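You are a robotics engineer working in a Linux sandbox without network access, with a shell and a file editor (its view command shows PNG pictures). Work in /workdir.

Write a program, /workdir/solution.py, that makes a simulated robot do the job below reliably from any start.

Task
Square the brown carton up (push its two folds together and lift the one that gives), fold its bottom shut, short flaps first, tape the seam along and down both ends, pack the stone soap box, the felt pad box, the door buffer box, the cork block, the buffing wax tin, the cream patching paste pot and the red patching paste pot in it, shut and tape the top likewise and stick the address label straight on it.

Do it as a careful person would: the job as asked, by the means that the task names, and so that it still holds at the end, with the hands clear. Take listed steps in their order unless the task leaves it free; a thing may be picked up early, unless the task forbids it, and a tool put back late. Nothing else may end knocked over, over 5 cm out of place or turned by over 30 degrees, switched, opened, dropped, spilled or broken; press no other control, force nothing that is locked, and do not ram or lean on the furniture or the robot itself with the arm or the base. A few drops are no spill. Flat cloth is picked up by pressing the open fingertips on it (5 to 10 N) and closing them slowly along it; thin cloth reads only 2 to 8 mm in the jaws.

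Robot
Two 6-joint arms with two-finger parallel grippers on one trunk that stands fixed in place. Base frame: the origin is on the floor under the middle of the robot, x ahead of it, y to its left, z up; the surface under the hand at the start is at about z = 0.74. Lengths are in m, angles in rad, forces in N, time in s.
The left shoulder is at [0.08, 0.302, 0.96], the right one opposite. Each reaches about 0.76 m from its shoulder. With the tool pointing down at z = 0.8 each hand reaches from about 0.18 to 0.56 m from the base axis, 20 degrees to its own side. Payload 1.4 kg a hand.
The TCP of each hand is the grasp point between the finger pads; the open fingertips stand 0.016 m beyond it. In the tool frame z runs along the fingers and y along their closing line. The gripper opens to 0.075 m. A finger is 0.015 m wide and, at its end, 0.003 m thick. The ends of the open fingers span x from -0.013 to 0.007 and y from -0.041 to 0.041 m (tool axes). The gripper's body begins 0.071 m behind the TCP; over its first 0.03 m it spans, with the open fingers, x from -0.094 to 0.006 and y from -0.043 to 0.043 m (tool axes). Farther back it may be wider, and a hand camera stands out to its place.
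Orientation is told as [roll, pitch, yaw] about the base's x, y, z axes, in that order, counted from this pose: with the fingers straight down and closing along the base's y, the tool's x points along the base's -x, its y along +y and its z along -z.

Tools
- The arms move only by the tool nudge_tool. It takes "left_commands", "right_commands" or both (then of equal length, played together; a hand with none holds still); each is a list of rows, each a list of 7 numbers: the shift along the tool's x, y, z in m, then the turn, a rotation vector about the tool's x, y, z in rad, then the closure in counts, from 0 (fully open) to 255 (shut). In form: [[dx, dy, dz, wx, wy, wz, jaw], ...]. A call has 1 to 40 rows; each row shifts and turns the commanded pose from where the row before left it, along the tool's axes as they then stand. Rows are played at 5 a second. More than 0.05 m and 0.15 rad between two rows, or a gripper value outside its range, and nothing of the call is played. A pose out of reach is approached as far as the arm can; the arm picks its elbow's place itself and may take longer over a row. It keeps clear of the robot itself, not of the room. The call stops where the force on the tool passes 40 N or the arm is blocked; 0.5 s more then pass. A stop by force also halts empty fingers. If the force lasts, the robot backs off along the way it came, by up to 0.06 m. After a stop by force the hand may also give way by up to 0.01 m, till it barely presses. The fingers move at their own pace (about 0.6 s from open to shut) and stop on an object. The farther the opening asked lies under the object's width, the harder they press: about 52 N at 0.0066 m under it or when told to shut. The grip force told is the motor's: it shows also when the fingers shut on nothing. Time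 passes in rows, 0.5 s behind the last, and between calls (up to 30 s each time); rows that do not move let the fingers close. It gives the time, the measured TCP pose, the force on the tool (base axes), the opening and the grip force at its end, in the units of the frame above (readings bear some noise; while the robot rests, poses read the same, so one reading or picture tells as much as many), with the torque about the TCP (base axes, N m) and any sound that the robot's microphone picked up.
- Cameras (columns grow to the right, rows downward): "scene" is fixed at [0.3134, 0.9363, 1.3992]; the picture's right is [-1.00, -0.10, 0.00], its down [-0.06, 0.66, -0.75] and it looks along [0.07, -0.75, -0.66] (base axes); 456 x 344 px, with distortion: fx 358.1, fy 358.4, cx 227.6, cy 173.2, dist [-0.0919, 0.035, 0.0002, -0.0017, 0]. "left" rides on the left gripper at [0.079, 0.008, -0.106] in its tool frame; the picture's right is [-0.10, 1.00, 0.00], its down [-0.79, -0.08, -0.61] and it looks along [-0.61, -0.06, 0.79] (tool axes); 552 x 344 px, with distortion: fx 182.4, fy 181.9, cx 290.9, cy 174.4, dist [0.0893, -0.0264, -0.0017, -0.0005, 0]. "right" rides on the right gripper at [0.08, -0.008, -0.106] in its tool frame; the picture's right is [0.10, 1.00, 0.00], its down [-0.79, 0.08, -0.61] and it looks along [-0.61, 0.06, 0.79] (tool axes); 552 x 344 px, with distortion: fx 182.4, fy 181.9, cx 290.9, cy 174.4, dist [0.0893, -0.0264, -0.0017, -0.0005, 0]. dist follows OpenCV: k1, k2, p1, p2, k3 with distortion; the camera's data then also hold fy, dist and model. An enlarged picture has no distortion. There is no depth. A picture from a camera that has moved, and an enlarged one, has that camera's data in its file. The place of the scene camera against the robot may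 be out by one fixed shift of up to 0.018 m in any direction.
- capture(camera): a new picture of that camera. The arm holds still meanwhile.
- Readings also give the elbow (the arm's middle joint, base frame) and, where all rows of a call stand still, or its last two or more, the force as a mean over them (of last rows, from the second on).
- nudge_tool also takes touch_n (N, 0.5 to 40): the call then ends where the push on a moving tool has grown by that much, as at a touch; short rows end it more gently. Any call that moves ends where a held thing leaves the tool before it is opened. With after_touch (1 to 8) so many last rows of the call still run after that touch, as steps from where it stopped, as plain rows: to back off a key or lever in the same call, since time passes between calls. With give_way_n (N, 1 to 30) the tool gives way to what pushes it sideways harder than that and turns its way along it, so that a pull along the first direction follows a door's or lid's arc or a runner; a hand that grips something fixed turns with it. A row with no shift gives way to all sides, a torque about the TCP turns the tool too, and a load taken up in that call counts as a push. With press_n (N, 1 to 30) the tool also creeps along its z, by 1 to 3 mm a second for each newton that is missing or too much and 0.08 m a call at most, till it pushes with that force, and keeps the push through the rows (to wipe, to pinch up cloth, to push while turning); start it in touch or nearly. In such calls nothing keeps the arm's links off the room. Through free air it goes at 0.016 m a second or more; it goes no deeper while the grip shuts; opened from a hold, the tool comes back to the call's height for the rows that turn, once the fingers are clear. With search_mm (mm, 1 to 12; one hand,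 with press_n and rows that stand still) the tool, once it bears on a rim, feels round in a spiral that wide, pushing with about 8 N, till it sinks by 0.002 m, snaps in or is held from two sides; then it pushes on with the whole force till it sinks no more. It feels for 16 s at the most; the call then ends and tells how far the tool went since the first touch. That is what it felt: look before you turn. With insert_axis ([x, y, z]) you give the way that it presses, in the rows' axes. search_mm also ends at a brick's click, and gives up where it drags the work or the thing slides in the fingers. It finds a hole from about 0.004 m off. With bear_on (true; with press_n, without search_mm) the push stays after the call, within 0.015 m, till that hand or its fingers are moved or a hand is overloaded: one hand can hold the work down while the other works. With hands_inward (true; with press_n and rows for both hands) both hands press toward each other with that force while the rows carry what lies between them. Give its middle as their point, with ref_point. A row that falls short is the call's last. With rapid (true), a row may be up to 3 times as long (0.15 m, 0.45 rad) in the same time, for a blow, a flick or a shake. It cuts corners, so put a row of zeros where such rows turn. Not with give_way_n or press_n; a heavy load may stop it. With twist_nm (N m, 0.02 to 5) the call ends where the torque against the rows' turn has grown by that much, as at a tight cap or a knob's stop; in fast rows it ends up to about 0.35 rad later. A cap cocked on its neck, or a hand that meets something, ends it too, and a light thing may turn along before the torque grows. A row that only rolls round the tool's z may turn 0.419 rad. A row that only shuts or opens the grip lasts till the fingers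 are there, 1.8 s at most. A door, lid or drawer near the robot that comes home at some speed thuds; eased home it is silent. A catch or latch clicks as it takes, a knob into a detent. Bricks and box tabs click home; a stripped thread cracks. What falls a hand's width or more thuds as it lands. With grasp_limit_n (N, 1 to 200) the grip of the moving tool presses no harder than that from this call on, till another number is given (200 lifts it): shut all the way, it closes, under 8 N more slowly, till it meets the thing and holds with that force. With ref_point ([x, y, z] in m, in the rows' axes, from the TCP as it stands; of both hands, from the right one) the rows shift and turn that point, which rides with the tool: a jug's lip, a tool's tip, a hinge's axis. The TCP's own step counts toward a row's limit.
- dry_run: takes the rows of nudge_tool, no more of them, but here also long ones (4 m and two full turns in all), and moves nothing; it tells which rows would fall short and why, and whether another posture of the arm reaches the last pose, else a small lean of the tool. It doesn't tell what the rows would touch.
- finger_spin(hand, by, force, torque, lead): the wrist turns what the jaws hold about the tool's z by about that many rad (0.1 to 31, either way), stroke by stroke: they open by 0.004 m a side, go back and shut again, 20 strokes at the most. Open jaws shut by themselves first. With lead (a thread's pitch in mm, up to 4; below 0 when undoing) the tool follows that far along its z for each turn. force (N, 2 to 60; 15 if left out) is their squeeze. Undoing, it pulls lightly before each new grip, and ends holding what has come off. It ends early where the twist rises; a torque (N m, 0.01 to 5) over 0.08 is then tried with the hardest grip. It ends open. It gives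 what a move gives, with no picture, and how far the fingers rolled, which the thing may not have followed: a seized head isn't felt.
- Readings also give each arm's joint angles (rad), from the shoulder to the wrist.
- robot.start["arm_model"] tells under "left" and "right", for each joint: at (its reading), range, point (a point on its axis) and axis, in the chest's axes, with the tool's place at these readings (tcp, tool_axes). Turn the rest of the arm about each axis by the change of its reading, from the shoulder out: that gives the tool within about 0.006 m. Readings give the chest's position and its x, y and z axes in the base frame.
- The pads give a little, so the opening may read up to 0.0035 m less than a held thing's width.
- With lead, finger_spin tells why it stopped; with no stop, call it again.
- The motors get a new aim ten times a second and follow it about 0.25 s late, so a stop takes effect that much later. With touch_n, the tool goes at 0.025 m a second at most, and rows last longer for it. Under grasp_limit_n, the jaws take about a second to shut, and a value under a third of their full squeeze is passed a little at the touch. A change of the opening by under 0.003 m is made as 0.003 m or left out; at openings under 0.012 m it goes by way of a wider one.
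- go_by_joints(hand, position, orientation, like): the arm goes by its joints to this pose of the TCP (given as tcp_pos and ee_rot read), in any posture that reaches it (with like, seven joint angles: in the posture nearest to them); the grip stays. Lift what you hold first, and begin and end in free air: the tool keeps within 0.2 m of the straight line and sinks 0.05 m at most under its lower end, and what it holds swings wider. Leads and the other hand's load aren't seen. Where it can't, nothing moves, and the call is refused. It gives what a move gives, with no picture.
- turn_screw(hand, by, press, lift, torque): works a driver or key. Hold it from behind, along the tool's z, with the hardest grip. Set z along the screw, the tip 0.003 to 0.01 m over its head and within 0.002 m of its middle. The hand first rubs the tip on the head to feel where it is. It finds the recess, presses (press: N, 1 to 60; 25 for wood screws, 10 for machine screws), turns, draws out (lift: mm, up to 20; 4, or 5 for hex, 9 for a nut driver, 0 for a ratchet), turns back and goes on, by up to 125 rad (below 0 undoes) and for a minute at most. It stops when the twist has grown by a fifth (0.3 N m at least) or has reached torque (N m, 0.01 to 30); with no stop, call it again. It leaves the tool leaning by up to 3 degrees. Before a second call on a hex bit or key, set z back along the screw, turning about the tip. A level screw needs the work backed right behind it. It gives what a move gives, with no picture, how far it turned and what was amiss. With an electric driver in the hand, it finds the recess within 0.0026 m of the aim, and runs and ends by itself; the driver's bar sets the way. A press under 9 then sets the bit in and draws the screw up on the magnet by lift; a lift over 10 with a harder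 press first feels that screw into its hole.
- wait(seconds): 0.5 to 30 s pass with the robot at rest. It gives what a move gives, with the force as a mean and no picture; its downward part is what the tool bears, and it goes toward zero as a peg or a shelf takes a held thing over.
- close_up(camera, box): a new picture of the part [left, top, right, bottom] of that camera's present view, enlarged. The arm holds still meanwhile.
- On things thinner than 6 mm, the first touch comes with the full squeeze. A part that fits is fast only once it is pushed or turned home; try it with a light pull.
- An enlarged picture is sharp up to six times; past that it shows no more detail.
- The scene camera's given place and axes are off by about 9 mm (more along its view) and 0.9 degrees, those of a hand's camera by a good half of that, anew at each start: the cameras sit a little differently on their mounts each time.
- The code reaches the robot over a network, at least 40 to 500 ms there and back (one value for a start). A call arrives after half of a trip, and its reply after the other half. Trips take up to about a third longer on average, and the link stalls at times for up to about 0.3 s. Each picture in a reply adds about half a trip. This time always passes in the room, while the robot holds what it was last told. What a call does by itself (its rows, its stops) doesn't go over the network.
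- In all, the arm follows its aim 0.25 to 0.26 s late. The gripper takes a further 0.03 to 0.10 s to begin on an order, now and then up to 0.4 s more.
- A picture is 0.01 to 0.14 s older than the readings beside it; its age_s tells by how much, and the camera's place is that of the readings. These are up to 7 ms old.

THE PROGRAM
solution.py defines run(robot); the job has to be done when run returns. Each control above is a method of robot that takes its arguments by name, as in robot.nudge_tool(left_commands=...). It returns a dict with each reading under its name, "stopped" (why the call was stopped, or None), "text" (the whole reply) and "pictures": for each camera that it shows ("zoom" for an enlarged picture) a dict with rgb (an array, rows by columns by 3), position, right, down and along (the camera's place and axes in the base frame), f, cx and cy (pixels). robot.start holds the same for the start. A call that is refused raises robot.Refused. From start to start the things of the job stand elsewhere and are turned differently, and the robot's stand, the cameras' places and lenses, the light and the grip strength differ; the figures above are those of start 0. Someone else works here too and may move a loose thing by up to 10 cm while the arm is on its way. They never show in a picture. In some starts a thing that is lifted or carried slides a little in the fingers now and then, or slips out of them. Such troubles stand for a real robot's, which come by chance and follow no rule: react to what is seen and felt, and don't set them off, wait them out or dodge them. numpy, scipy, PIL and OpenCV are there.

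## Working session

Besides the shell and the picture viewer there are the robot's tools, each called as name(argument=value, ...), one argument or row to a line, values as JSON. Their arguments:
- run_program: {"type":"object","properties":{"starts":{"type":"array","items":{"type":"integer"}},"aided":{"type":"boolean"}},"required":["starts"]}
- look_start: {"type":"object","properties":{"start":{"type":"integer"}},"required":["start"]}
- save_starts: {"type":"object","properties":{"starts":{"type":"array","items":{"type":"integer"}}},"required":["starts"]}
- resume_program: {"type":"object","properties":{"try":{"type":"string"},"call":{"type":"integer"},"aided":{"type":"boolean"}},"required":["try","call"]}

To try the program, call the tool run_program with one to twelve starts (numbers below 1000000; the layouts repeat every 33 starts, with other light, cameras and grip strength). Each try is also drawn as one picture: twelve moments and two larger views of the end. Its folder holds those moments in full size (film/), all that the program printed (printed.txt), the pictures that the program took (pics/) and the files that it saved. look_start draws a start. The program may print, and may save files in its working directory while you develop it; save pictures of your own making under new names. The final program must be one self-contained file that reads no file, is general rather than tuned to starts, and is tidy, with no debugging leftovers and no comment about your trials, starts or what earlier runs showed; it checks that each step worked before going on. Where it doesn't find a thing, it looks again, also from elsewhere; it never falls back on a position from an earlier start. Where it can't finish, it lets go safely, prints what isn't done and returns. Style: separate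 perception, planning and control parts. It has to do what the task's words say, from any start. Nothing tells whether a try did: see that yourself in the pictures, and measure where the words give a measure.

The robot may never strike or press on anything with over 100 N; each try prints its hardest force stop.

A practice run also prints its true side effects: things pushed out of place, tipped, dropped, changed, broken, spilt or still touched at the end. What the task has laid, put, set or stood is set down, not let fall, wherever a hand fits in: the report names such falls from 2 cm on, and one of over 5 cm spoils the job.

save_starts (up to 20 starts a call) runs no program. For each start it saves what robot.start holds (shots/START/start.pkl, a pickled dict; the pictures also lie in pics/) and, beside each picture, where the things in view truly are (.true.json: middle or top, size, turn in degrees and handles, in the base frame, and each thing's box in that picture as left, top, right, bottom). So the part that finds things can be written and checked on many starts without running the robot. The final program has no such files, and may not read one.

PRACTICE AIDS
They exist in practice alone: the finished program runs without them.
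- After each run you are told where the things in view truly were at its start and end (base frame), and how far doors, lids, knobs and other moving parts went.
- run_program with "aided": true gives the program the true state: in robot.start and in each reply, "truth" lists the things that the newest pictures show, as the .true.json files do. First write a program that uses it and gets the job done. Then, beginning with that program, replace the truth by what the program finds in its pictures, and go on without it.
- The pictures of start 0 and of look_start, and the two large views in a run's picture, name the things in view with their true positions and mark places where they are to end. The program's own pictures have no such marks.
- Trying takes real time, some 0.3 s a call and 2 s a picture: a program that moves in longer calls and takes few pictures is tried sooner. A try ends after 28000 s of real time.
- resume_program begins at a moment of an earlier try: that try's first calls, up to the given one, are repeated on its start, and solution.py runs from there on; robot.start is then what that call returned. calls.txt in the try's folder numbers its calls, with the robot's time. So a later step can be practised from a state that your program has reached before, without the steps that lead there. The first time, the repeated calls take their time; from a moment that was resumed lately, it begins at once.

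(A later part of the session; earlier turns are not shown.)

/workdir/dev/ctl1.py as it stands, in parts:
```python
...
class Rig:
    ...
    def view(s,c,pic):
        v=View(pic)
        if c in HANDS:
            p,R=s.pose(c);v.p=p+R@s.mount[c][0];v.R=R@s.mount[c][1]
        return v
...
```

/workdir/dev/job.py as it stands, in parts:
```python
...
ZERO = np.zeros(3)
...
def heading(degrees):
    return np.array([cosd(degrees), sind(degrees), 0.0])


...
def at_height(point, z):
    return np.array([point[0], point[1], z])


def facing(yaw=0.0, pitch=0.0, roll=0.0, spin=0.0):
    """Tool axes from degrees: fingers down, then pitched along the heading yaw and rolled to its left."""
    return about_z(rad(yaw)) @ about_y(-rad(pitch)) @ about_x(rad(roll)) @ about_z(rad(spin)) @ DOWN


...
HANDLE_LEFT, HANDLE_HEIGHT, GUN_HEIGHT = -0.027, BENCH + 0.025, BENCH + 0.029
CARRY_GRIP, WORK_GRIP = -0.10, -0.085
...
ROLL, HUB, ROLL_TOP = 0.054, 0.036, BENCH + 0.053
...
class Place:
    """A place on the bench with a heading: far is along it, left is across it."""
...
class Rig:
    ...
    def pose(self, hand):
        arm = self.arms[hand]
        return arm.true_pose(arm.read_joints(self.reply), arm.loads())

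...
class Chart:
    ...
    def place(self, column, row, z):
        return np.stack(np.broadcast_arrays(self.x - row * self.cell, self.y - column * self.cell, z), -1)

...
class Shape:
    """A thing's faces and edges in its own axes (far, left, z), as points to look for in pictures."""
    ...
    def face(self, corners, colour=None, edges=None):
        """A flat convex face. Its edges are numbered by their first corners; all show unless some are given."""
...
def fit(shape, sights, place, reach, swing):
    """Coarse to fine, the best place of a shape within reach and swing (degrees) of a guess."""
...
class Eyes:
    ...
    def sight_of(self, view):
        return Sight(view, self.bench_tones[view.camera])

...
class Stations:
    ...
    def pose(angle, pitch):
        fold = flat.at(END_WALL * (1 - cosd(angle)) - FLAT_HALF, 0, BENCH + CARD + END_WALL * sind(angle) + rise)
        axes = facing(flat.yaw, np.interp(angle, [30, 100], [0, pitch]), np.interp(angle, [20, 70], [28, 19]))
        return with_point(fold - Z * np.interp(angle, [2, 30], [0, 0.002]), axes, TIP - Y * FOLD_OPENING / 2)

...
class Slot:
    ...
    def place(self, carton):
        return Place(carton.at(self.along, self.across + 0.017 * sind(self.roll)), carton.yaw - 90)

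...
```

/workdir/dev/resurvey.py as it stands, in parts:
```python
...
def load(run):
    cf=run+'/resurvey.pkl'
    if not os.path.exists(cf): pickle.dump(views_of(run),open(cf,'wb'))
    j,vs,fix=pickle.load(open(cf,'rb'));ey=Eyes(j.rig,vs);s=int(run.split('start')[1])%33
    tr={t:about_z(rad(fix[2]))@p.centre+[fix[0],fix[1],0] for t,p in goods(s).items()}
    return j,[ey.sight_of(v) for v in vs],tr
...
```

View /workdir/tmp/m.png

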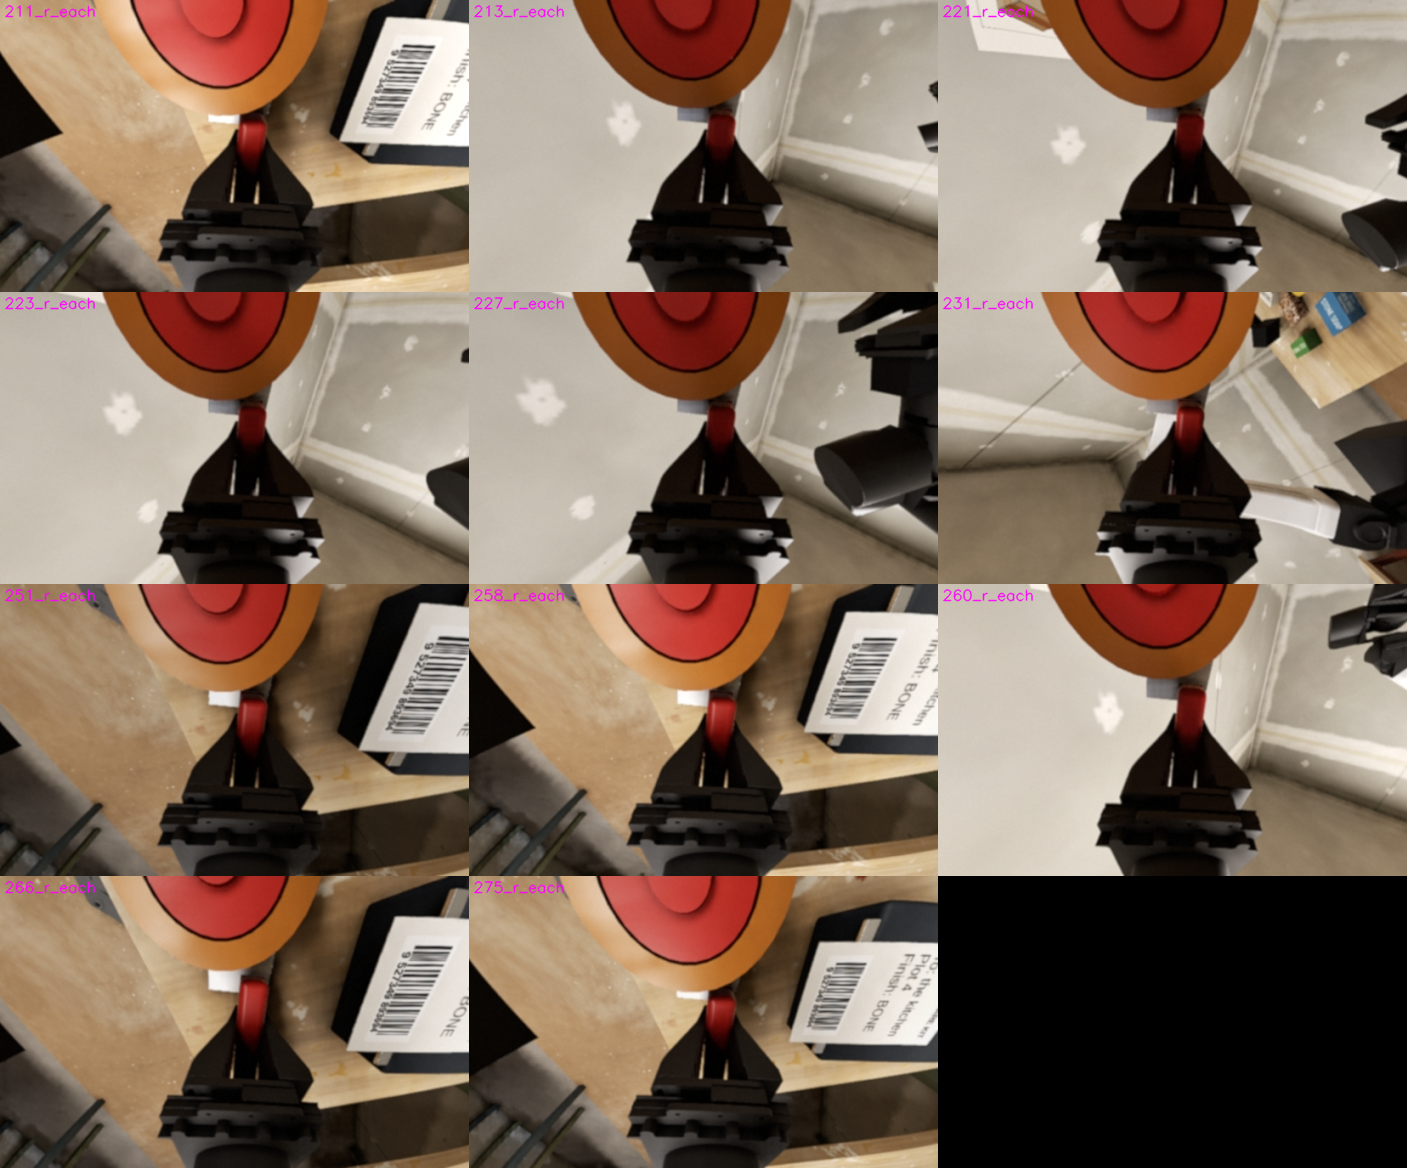

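```bash
cd /workdir/dev; grep -n "class Eyes" -A22 ../src/40_eyes.py; grep -n "def view_poses" -A22 ../src/50_planning.py; grep -n "roller_pose\|on_gun\|handle_pose\|wall_tilt\|lift_g\|run_tape" *.py | grep -v "^job.py" | cut -c1-150; cat > t_seat.py <<'E'
import pickle,glob,time
from job import *
import dbg
j=pickle.load(open('../runs/115_start85/ck_04.pkl','rb'))[0]
mount=j.rig.arms['right'].mount
def roll_shape():
    shape=Shape(0.004)
    for radius,z in ((ROLL,ROLL_TOP),(HUB,ROLL_TOP+.0005)): shape.face([at_height(heading(t)*radius,z) for t in range(0,360,5)])
    return shape
S=roll_shape()
def at(sight,pose):
    s=copy.copy(sight);s.view=copy.copy(sight.view);T=pose[1]@sight.view.tool[1].T
    s.view.position,s.view.axes=pose[0]+T@(sight.view.position-sight.view.tool[0]),T@sight.view.axes;return s
def f(sight,rise,droop):
    p,R=Place(ZERO,0).at(HANDLE_LEFT,WORK_GRIP,HANDLE_HEIGHT+rise),facing(0,10+droop,0,180)
    return fit(S,[at(sight,(p,R))],Place(ZERO,0),0.024,0)
rise=None
for n in sorted(glob.glob('../runs/116_start85/v/*r_each.pkl')):
    v=pickle.load(open(n,'rb'))[0];s=j.eyes.sight_of(v);t=time.time()
    if rise is None or n[-14:-11] in('275',):
        r=[(f(s,x,0),x) for x in np.arange(-.008,.0081,.001)];print([round(a.edges,2) for a,_ in r]);b,rise=max(r,key=lambda p:p[0].edges);print('rise',rise,b.place.centre)
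    r=[(f(s,rise,d),d) for d in np.arange(-10,10.1,1)];b,d=max(r,key=lambda p:p[0].edges)
    print(n[-14:],d,(b.place.centre[:2]*1e3).round(1),round(b.edges,2),round(b.in_view,2),round(time.time()-t,1),[round(a.edges,2) for a,x in r if abs(x-d)<3])
E
python3 t_seat.py
```

```text
434:class Eyes:
435-    """The hand cameras, and the bench's colour as each of them sees it."""
436-
437-    def __init__(self, rig, views):
438-        self.rig = rig
439-        self.bench_tones = {hand: bench_tone([view for view in views if view.camera == hand]) for hand in HANDS}
440-
441-    def sight_of(self, view):
442-        return Sight(view, self.bench_tones[view.camera])
443-
444-    def look(self, hand, middle=None, radius=0.0):
445-        """A new picture, or one enlarged on a ball."""
446-        if middle is None:
447-            return self.sight_of(self.rig.look(hand))
448-        view = self.rig.placed(self.rig.lenses[hand])
449-        pixels = view.project(middle + radius * np.vstack([view.axes.T[:2], -view.axes.T[:2]]))
450-        size = np.array(view.rgb.shape[1::-1])
451-        return self.sight_of(self.rig.look(hand, [*np.clip(pixels.min(0), 0, size - 80), *np.clip(pixels.max(0), 80, size)]))
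452-
473:def view_poses(hand, point, distance, pitch):
474-    """Poses from which the hand's camera sees a point from different sides."""
475-    radial = bearing(point - shoulder_of(hand))
476-    return [easiest(hand, ([within_reach(hand, view_pose(point, facing(radial + turn, pitch - steeper), distance))]
477-                           for steeper in (0, 12, 24, 36, 48)), 0.11)[0] for turn in (0, -40, 40)]
478-
479-
480-def end_view(carton):
481-    """The pose from which the right hand's camera sees the seam and the end wall that faces away from the robot."""
482-    return within_reach('right', with_point(carton.at(-HALF_LENGTH - 0.12, -0.22, BENCH + 0.27), facing(carton.yaw - 5, 38), CAMERA))
dbg.py:48:                L=fr.f_locals;p,R=s.pose('right');q=p+R@on_gun(*ROLLER_AT)-L['carton'].centre
dbg.py:62:        L=fr.f_locals;p,R=s.pose('right');q=p+R@on_gun(*ROLLER_AT)-L['carton'].centre
dbg.py:174:wrapm(Hands,'lift_good',None,lambda h,r,g,p:log(f'#{D.n} lift',g.good.name[:9],r,'w%.0f'%(h.rig.width('left')*1e3),'turn%d p%d r%d a%d s%d'
dbg.py:175:wrapm(Hands,'lift_gun',None,lambda h,r,*a:log(f'#{D.n} lift gun',r,'w%.0f'%(h.rig.width('right')*1e3)))
dbg.py:263:            L=fr.f_locals;pos,R=s.pose('right');q=pos+R@on_gun(*ROLLER_AT)-L['carton'].centre
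dbg_old.py:55:        L=fr.f_locals;p,R=s.pose('right');q=p+R@on_gun(*ROLLER_AT)-L['carton'].centre
dryall.py:25:                    if free and 0<i<n-1 or nm=='board' or (nm in GOODS and fr.f_code.co_name not in('lift_good','set_down','put_in','carr
dryall.py:35:    return L['grasp'].span if n=='lift_good' else .022 if n=='lift_gun' else s.arms[h].opening
s_gun.py:17:            m=min(ease('right',shifted(handle_pose(g,w),Z*u)) for w in(0,1) for u in(0,.06))
s_gun.py:18:            if m>.08: OK.append((g,m,outline(g),[arm_balls('right',handle_pose(g,w),hand_hull(.065)) for w in(0,1)]))
s_one.py:7:    ps=[roller_pose(c,*p) for p in P]
s_one2.py:2:GH=np.array([[*on_gun(w,u)+0,r] for u,w,_,r in GB])
s_one2.py:6:    R=[full('right',roller_pose(c,*p),np.vstack([hand_hull(.022),GH])) for p in P]
s_t5.py:9:            p=roller_pose(c,al,top+z,tilt);R=full('right',p,hand_hull(.022));m=min(m,reach_margin('right',p))
s_t5.py:12:    m=min(reach_margin('right',roller_pose(c,al,top+z,0)) for al,z in((-.155,-.055),(-.125,.02)))
s_t6.py:10:            p=roller_pose(c,a,top+z,t);R=full('right',p,hand_hull(.022))
t2.py:5:p=roller_pose(c,-.155,top-.055,0);print(p[0],clearances('right',p,hull,[j.board]),np.degrees(solve_arm('right',p)[0]),ease('right',p))
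tp.py:6:        p,R=g.pose('right');q=p+R@on_gun(*ROLLER_AT)-c.centre
tp.py:12:        for al,z,t,(pl,pz) in ws: p.line(roller_pose(s.c,al,s.top+z,t),step=step,turn=0.06,push=s.c.left*pl+Z*pz)
[np.float64(0.54), np.float64(0.57), np.float64(0.6), np.float64(0.64), np.float64(0.68), np.float64(0.72), np.float64(0.74), np.float64(0.75), np.float64(0.75), np.float64(0.72), np.float64(0.69), np.float64(0.66), np.float64(0.62), np.float64(0.58), np.float64(0.57), np.float64(0.56), np.float64(0.55)]
rise 0.0 [0.0015 0.     0.74  ]
211_r_each.pkl 0.0 [1.5 0. ] 0.75 0.5 0.6 [np.float64(0.73), np.float64(0.74), np.float64(0.75), np.float64(0.71), np.float64(0.66)]
213_r_each.pkl 5.0 [3.6 0.4] 0.88 0.49 0.3 [np.float64(0.82), np.float64(0.86), np.float64(0.88), np.float64(0.87), np.float64(0.83)]
215_r_each.pkl 5.0 [3.6 0.6] 0.88 0.49 0.3 [np.float64(0.82), np.float64(0.86), np.float64(0.88), np.float64(0.86), np.float64(0.82)]
219_r_each.pkl 5.0 [3.6 0.4] 0.87 0.49 0.3 [np.float64(0.81), np.float64(0.85), np.float64(0.87), np.float64(0.86), np.float64(0.82)]
221_r_each.pkl 5.0 [3.7 1. ] 0.88 0.49 0.3 [np.float64(0.82), np.float64(0.86), np.float64(0.88), np.float64(0.87), np.float64(0.83)]
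223_r_each.pkl 5.0 [3.7 1.3] 0.88 0.49 0.3 [np.float64(0.83), np.float64(0.87), np.float64(0.88), np.float64(0.87), np.float64(0.83)]
225_r_each.pkl 5.0 [3.7 1. ] 0.88 0.49 0.3 [np.float64(0.82), np.float64(0.85), np.float64(0.88), np.float64(0.86), np.float64(0.83)]
227_r_each.pkl 5.0 [3.7 1. ] 0.88 0.49 0.3 [np.float64(0.82), np.float64(0.86), np.float64(0.88), np.float64(0.87), np.float64(0.83)]
229_r_each.pkl 5.0 [3.7 1. ] 0.87 0.45 0.3 [np.float64(0.84), np.float64(0.86), np.float64(0.87), np.float64(0.85), np.float64(0.83)]
231_r_each.pkl 5.0 [3.7 1. ] 0.86 0.31 0.3 [np.float64(0.79), np.float64(0.83), np.float64(0.86), np.float64(0.85), np.float64(0.78)]
233_r_each.pkl 5.0 [3.7 1. ] 0.86 0.3 0.3 [np.float64(0.79), np.float64(0.83), np.float64(0.86), np.float64(0.86), np.float64(0.8)]
235_r_each.pkl 5.0 [3.7 1. ] 0.86 0.35 0.3 [np.float64(0.78), np.float64(0.83), np.float64(0.86), np.float64(0.86), np.float64(0.81)]
237_r_each.pkl 5.0 [4.  0.4] 0.88 0.34 0.3 [np.float64(0.81), np.float64(0.85), np.float64(0.88), np.float64(0.84), np.float64(0.8)]
239_r_each.pkl 5.0 [3.6 0. ] 0.87 0.38 0.4 [np.float64(0.8), np.float64(0.84), np.float64(0.87), np.float64(0.85), np.float64(0.77)]
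241_r_each.pkl 6.0 [3.4 0. ] 0.85 0.4 0.3 [np.float64(0.85), np.float64(0.85), np.float64(0.85), np.float64(0.79), np.float64(0.7)]
243_r_each.pkl 5.0 [4. 0.] 0.87 0.48 0.3 [np.float64(0.82), np.float64(0.86), np.float64(0.87), np.float64(0.86), np.float64(0.83)]
245_r_each.pkl 5.0 [4. 0.] 0.87 0.49 0.3 [np.float64(0.82), np.float64(0.86), np.float64(0.87), np.float64(0.87), np.float64(0.83)]
247_r_each.pkl 5.0 [3.7 0. ] 0.76 0.49 0.3 [np.float64(0.74), np.float64(0.75), np.float64(0.76), np.float64(0.73), np.float64(0.69)]
251_r_each.pkl 4.0 [4.6 0. ] 0.78 0.48 0.3 [np.float64(0.72), np.float64(0.75), np.float64(0.78), np.float64(0.77), np.float64(0.74)]
258_r_each.pkl 4.0 [4.9 0.4] 0.77 0.48 0.3 [np.float64(0.75), np.float64(0.76), np.float64(0.77), np.float64(0.76), np.float64(0.72)]
260_r_each.pkl 7.0 [10.9  0.6] 0.87 0.43 0.3 [np.float64(0.87), np.float64(0.87), np.float64(0.87), np.float64(0.86), np.float64(0.83)]
264_r_each.pkl 5.0 [12.   0.6] 0.78 0.42 0.3 [np.float64(0.73), np.float64(0.77), np.float64(0.78), np.float64(0.77), np.float64(0.76)]
266_r_each.pkl 5.0 [11.6  0.6] 0.73 0.42 0.3 [np.float64(0.71), np.float64(0.73), np.float64(0.73), np.float64(0.73), np.float64(0.71)]
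[np.float64(0.57), np.float64(0.61), np.float64(0.66), np.float64(0.69), np.float64(0.71), np.float64(0.75), np.float64(0.75), np.float64(0.75), np.float64(0.73), np.float64(0.7), np.float64(0.66), np.float64(0.62), np.float64(0.59), np.float64(0.57), np.float64(0.56), np.float64(0.55), np.float64(0.53)]
rise -0.002 [0.0018 0.0006 0.74  ]
275_r_each.pkl 0.0 [1.8 0.6] 0.75 0.49 0.5 [np.float64(0.71), np.float64(0.74), np.float64(0.75), np.float64(0.74), np.float64(0.7)]
```

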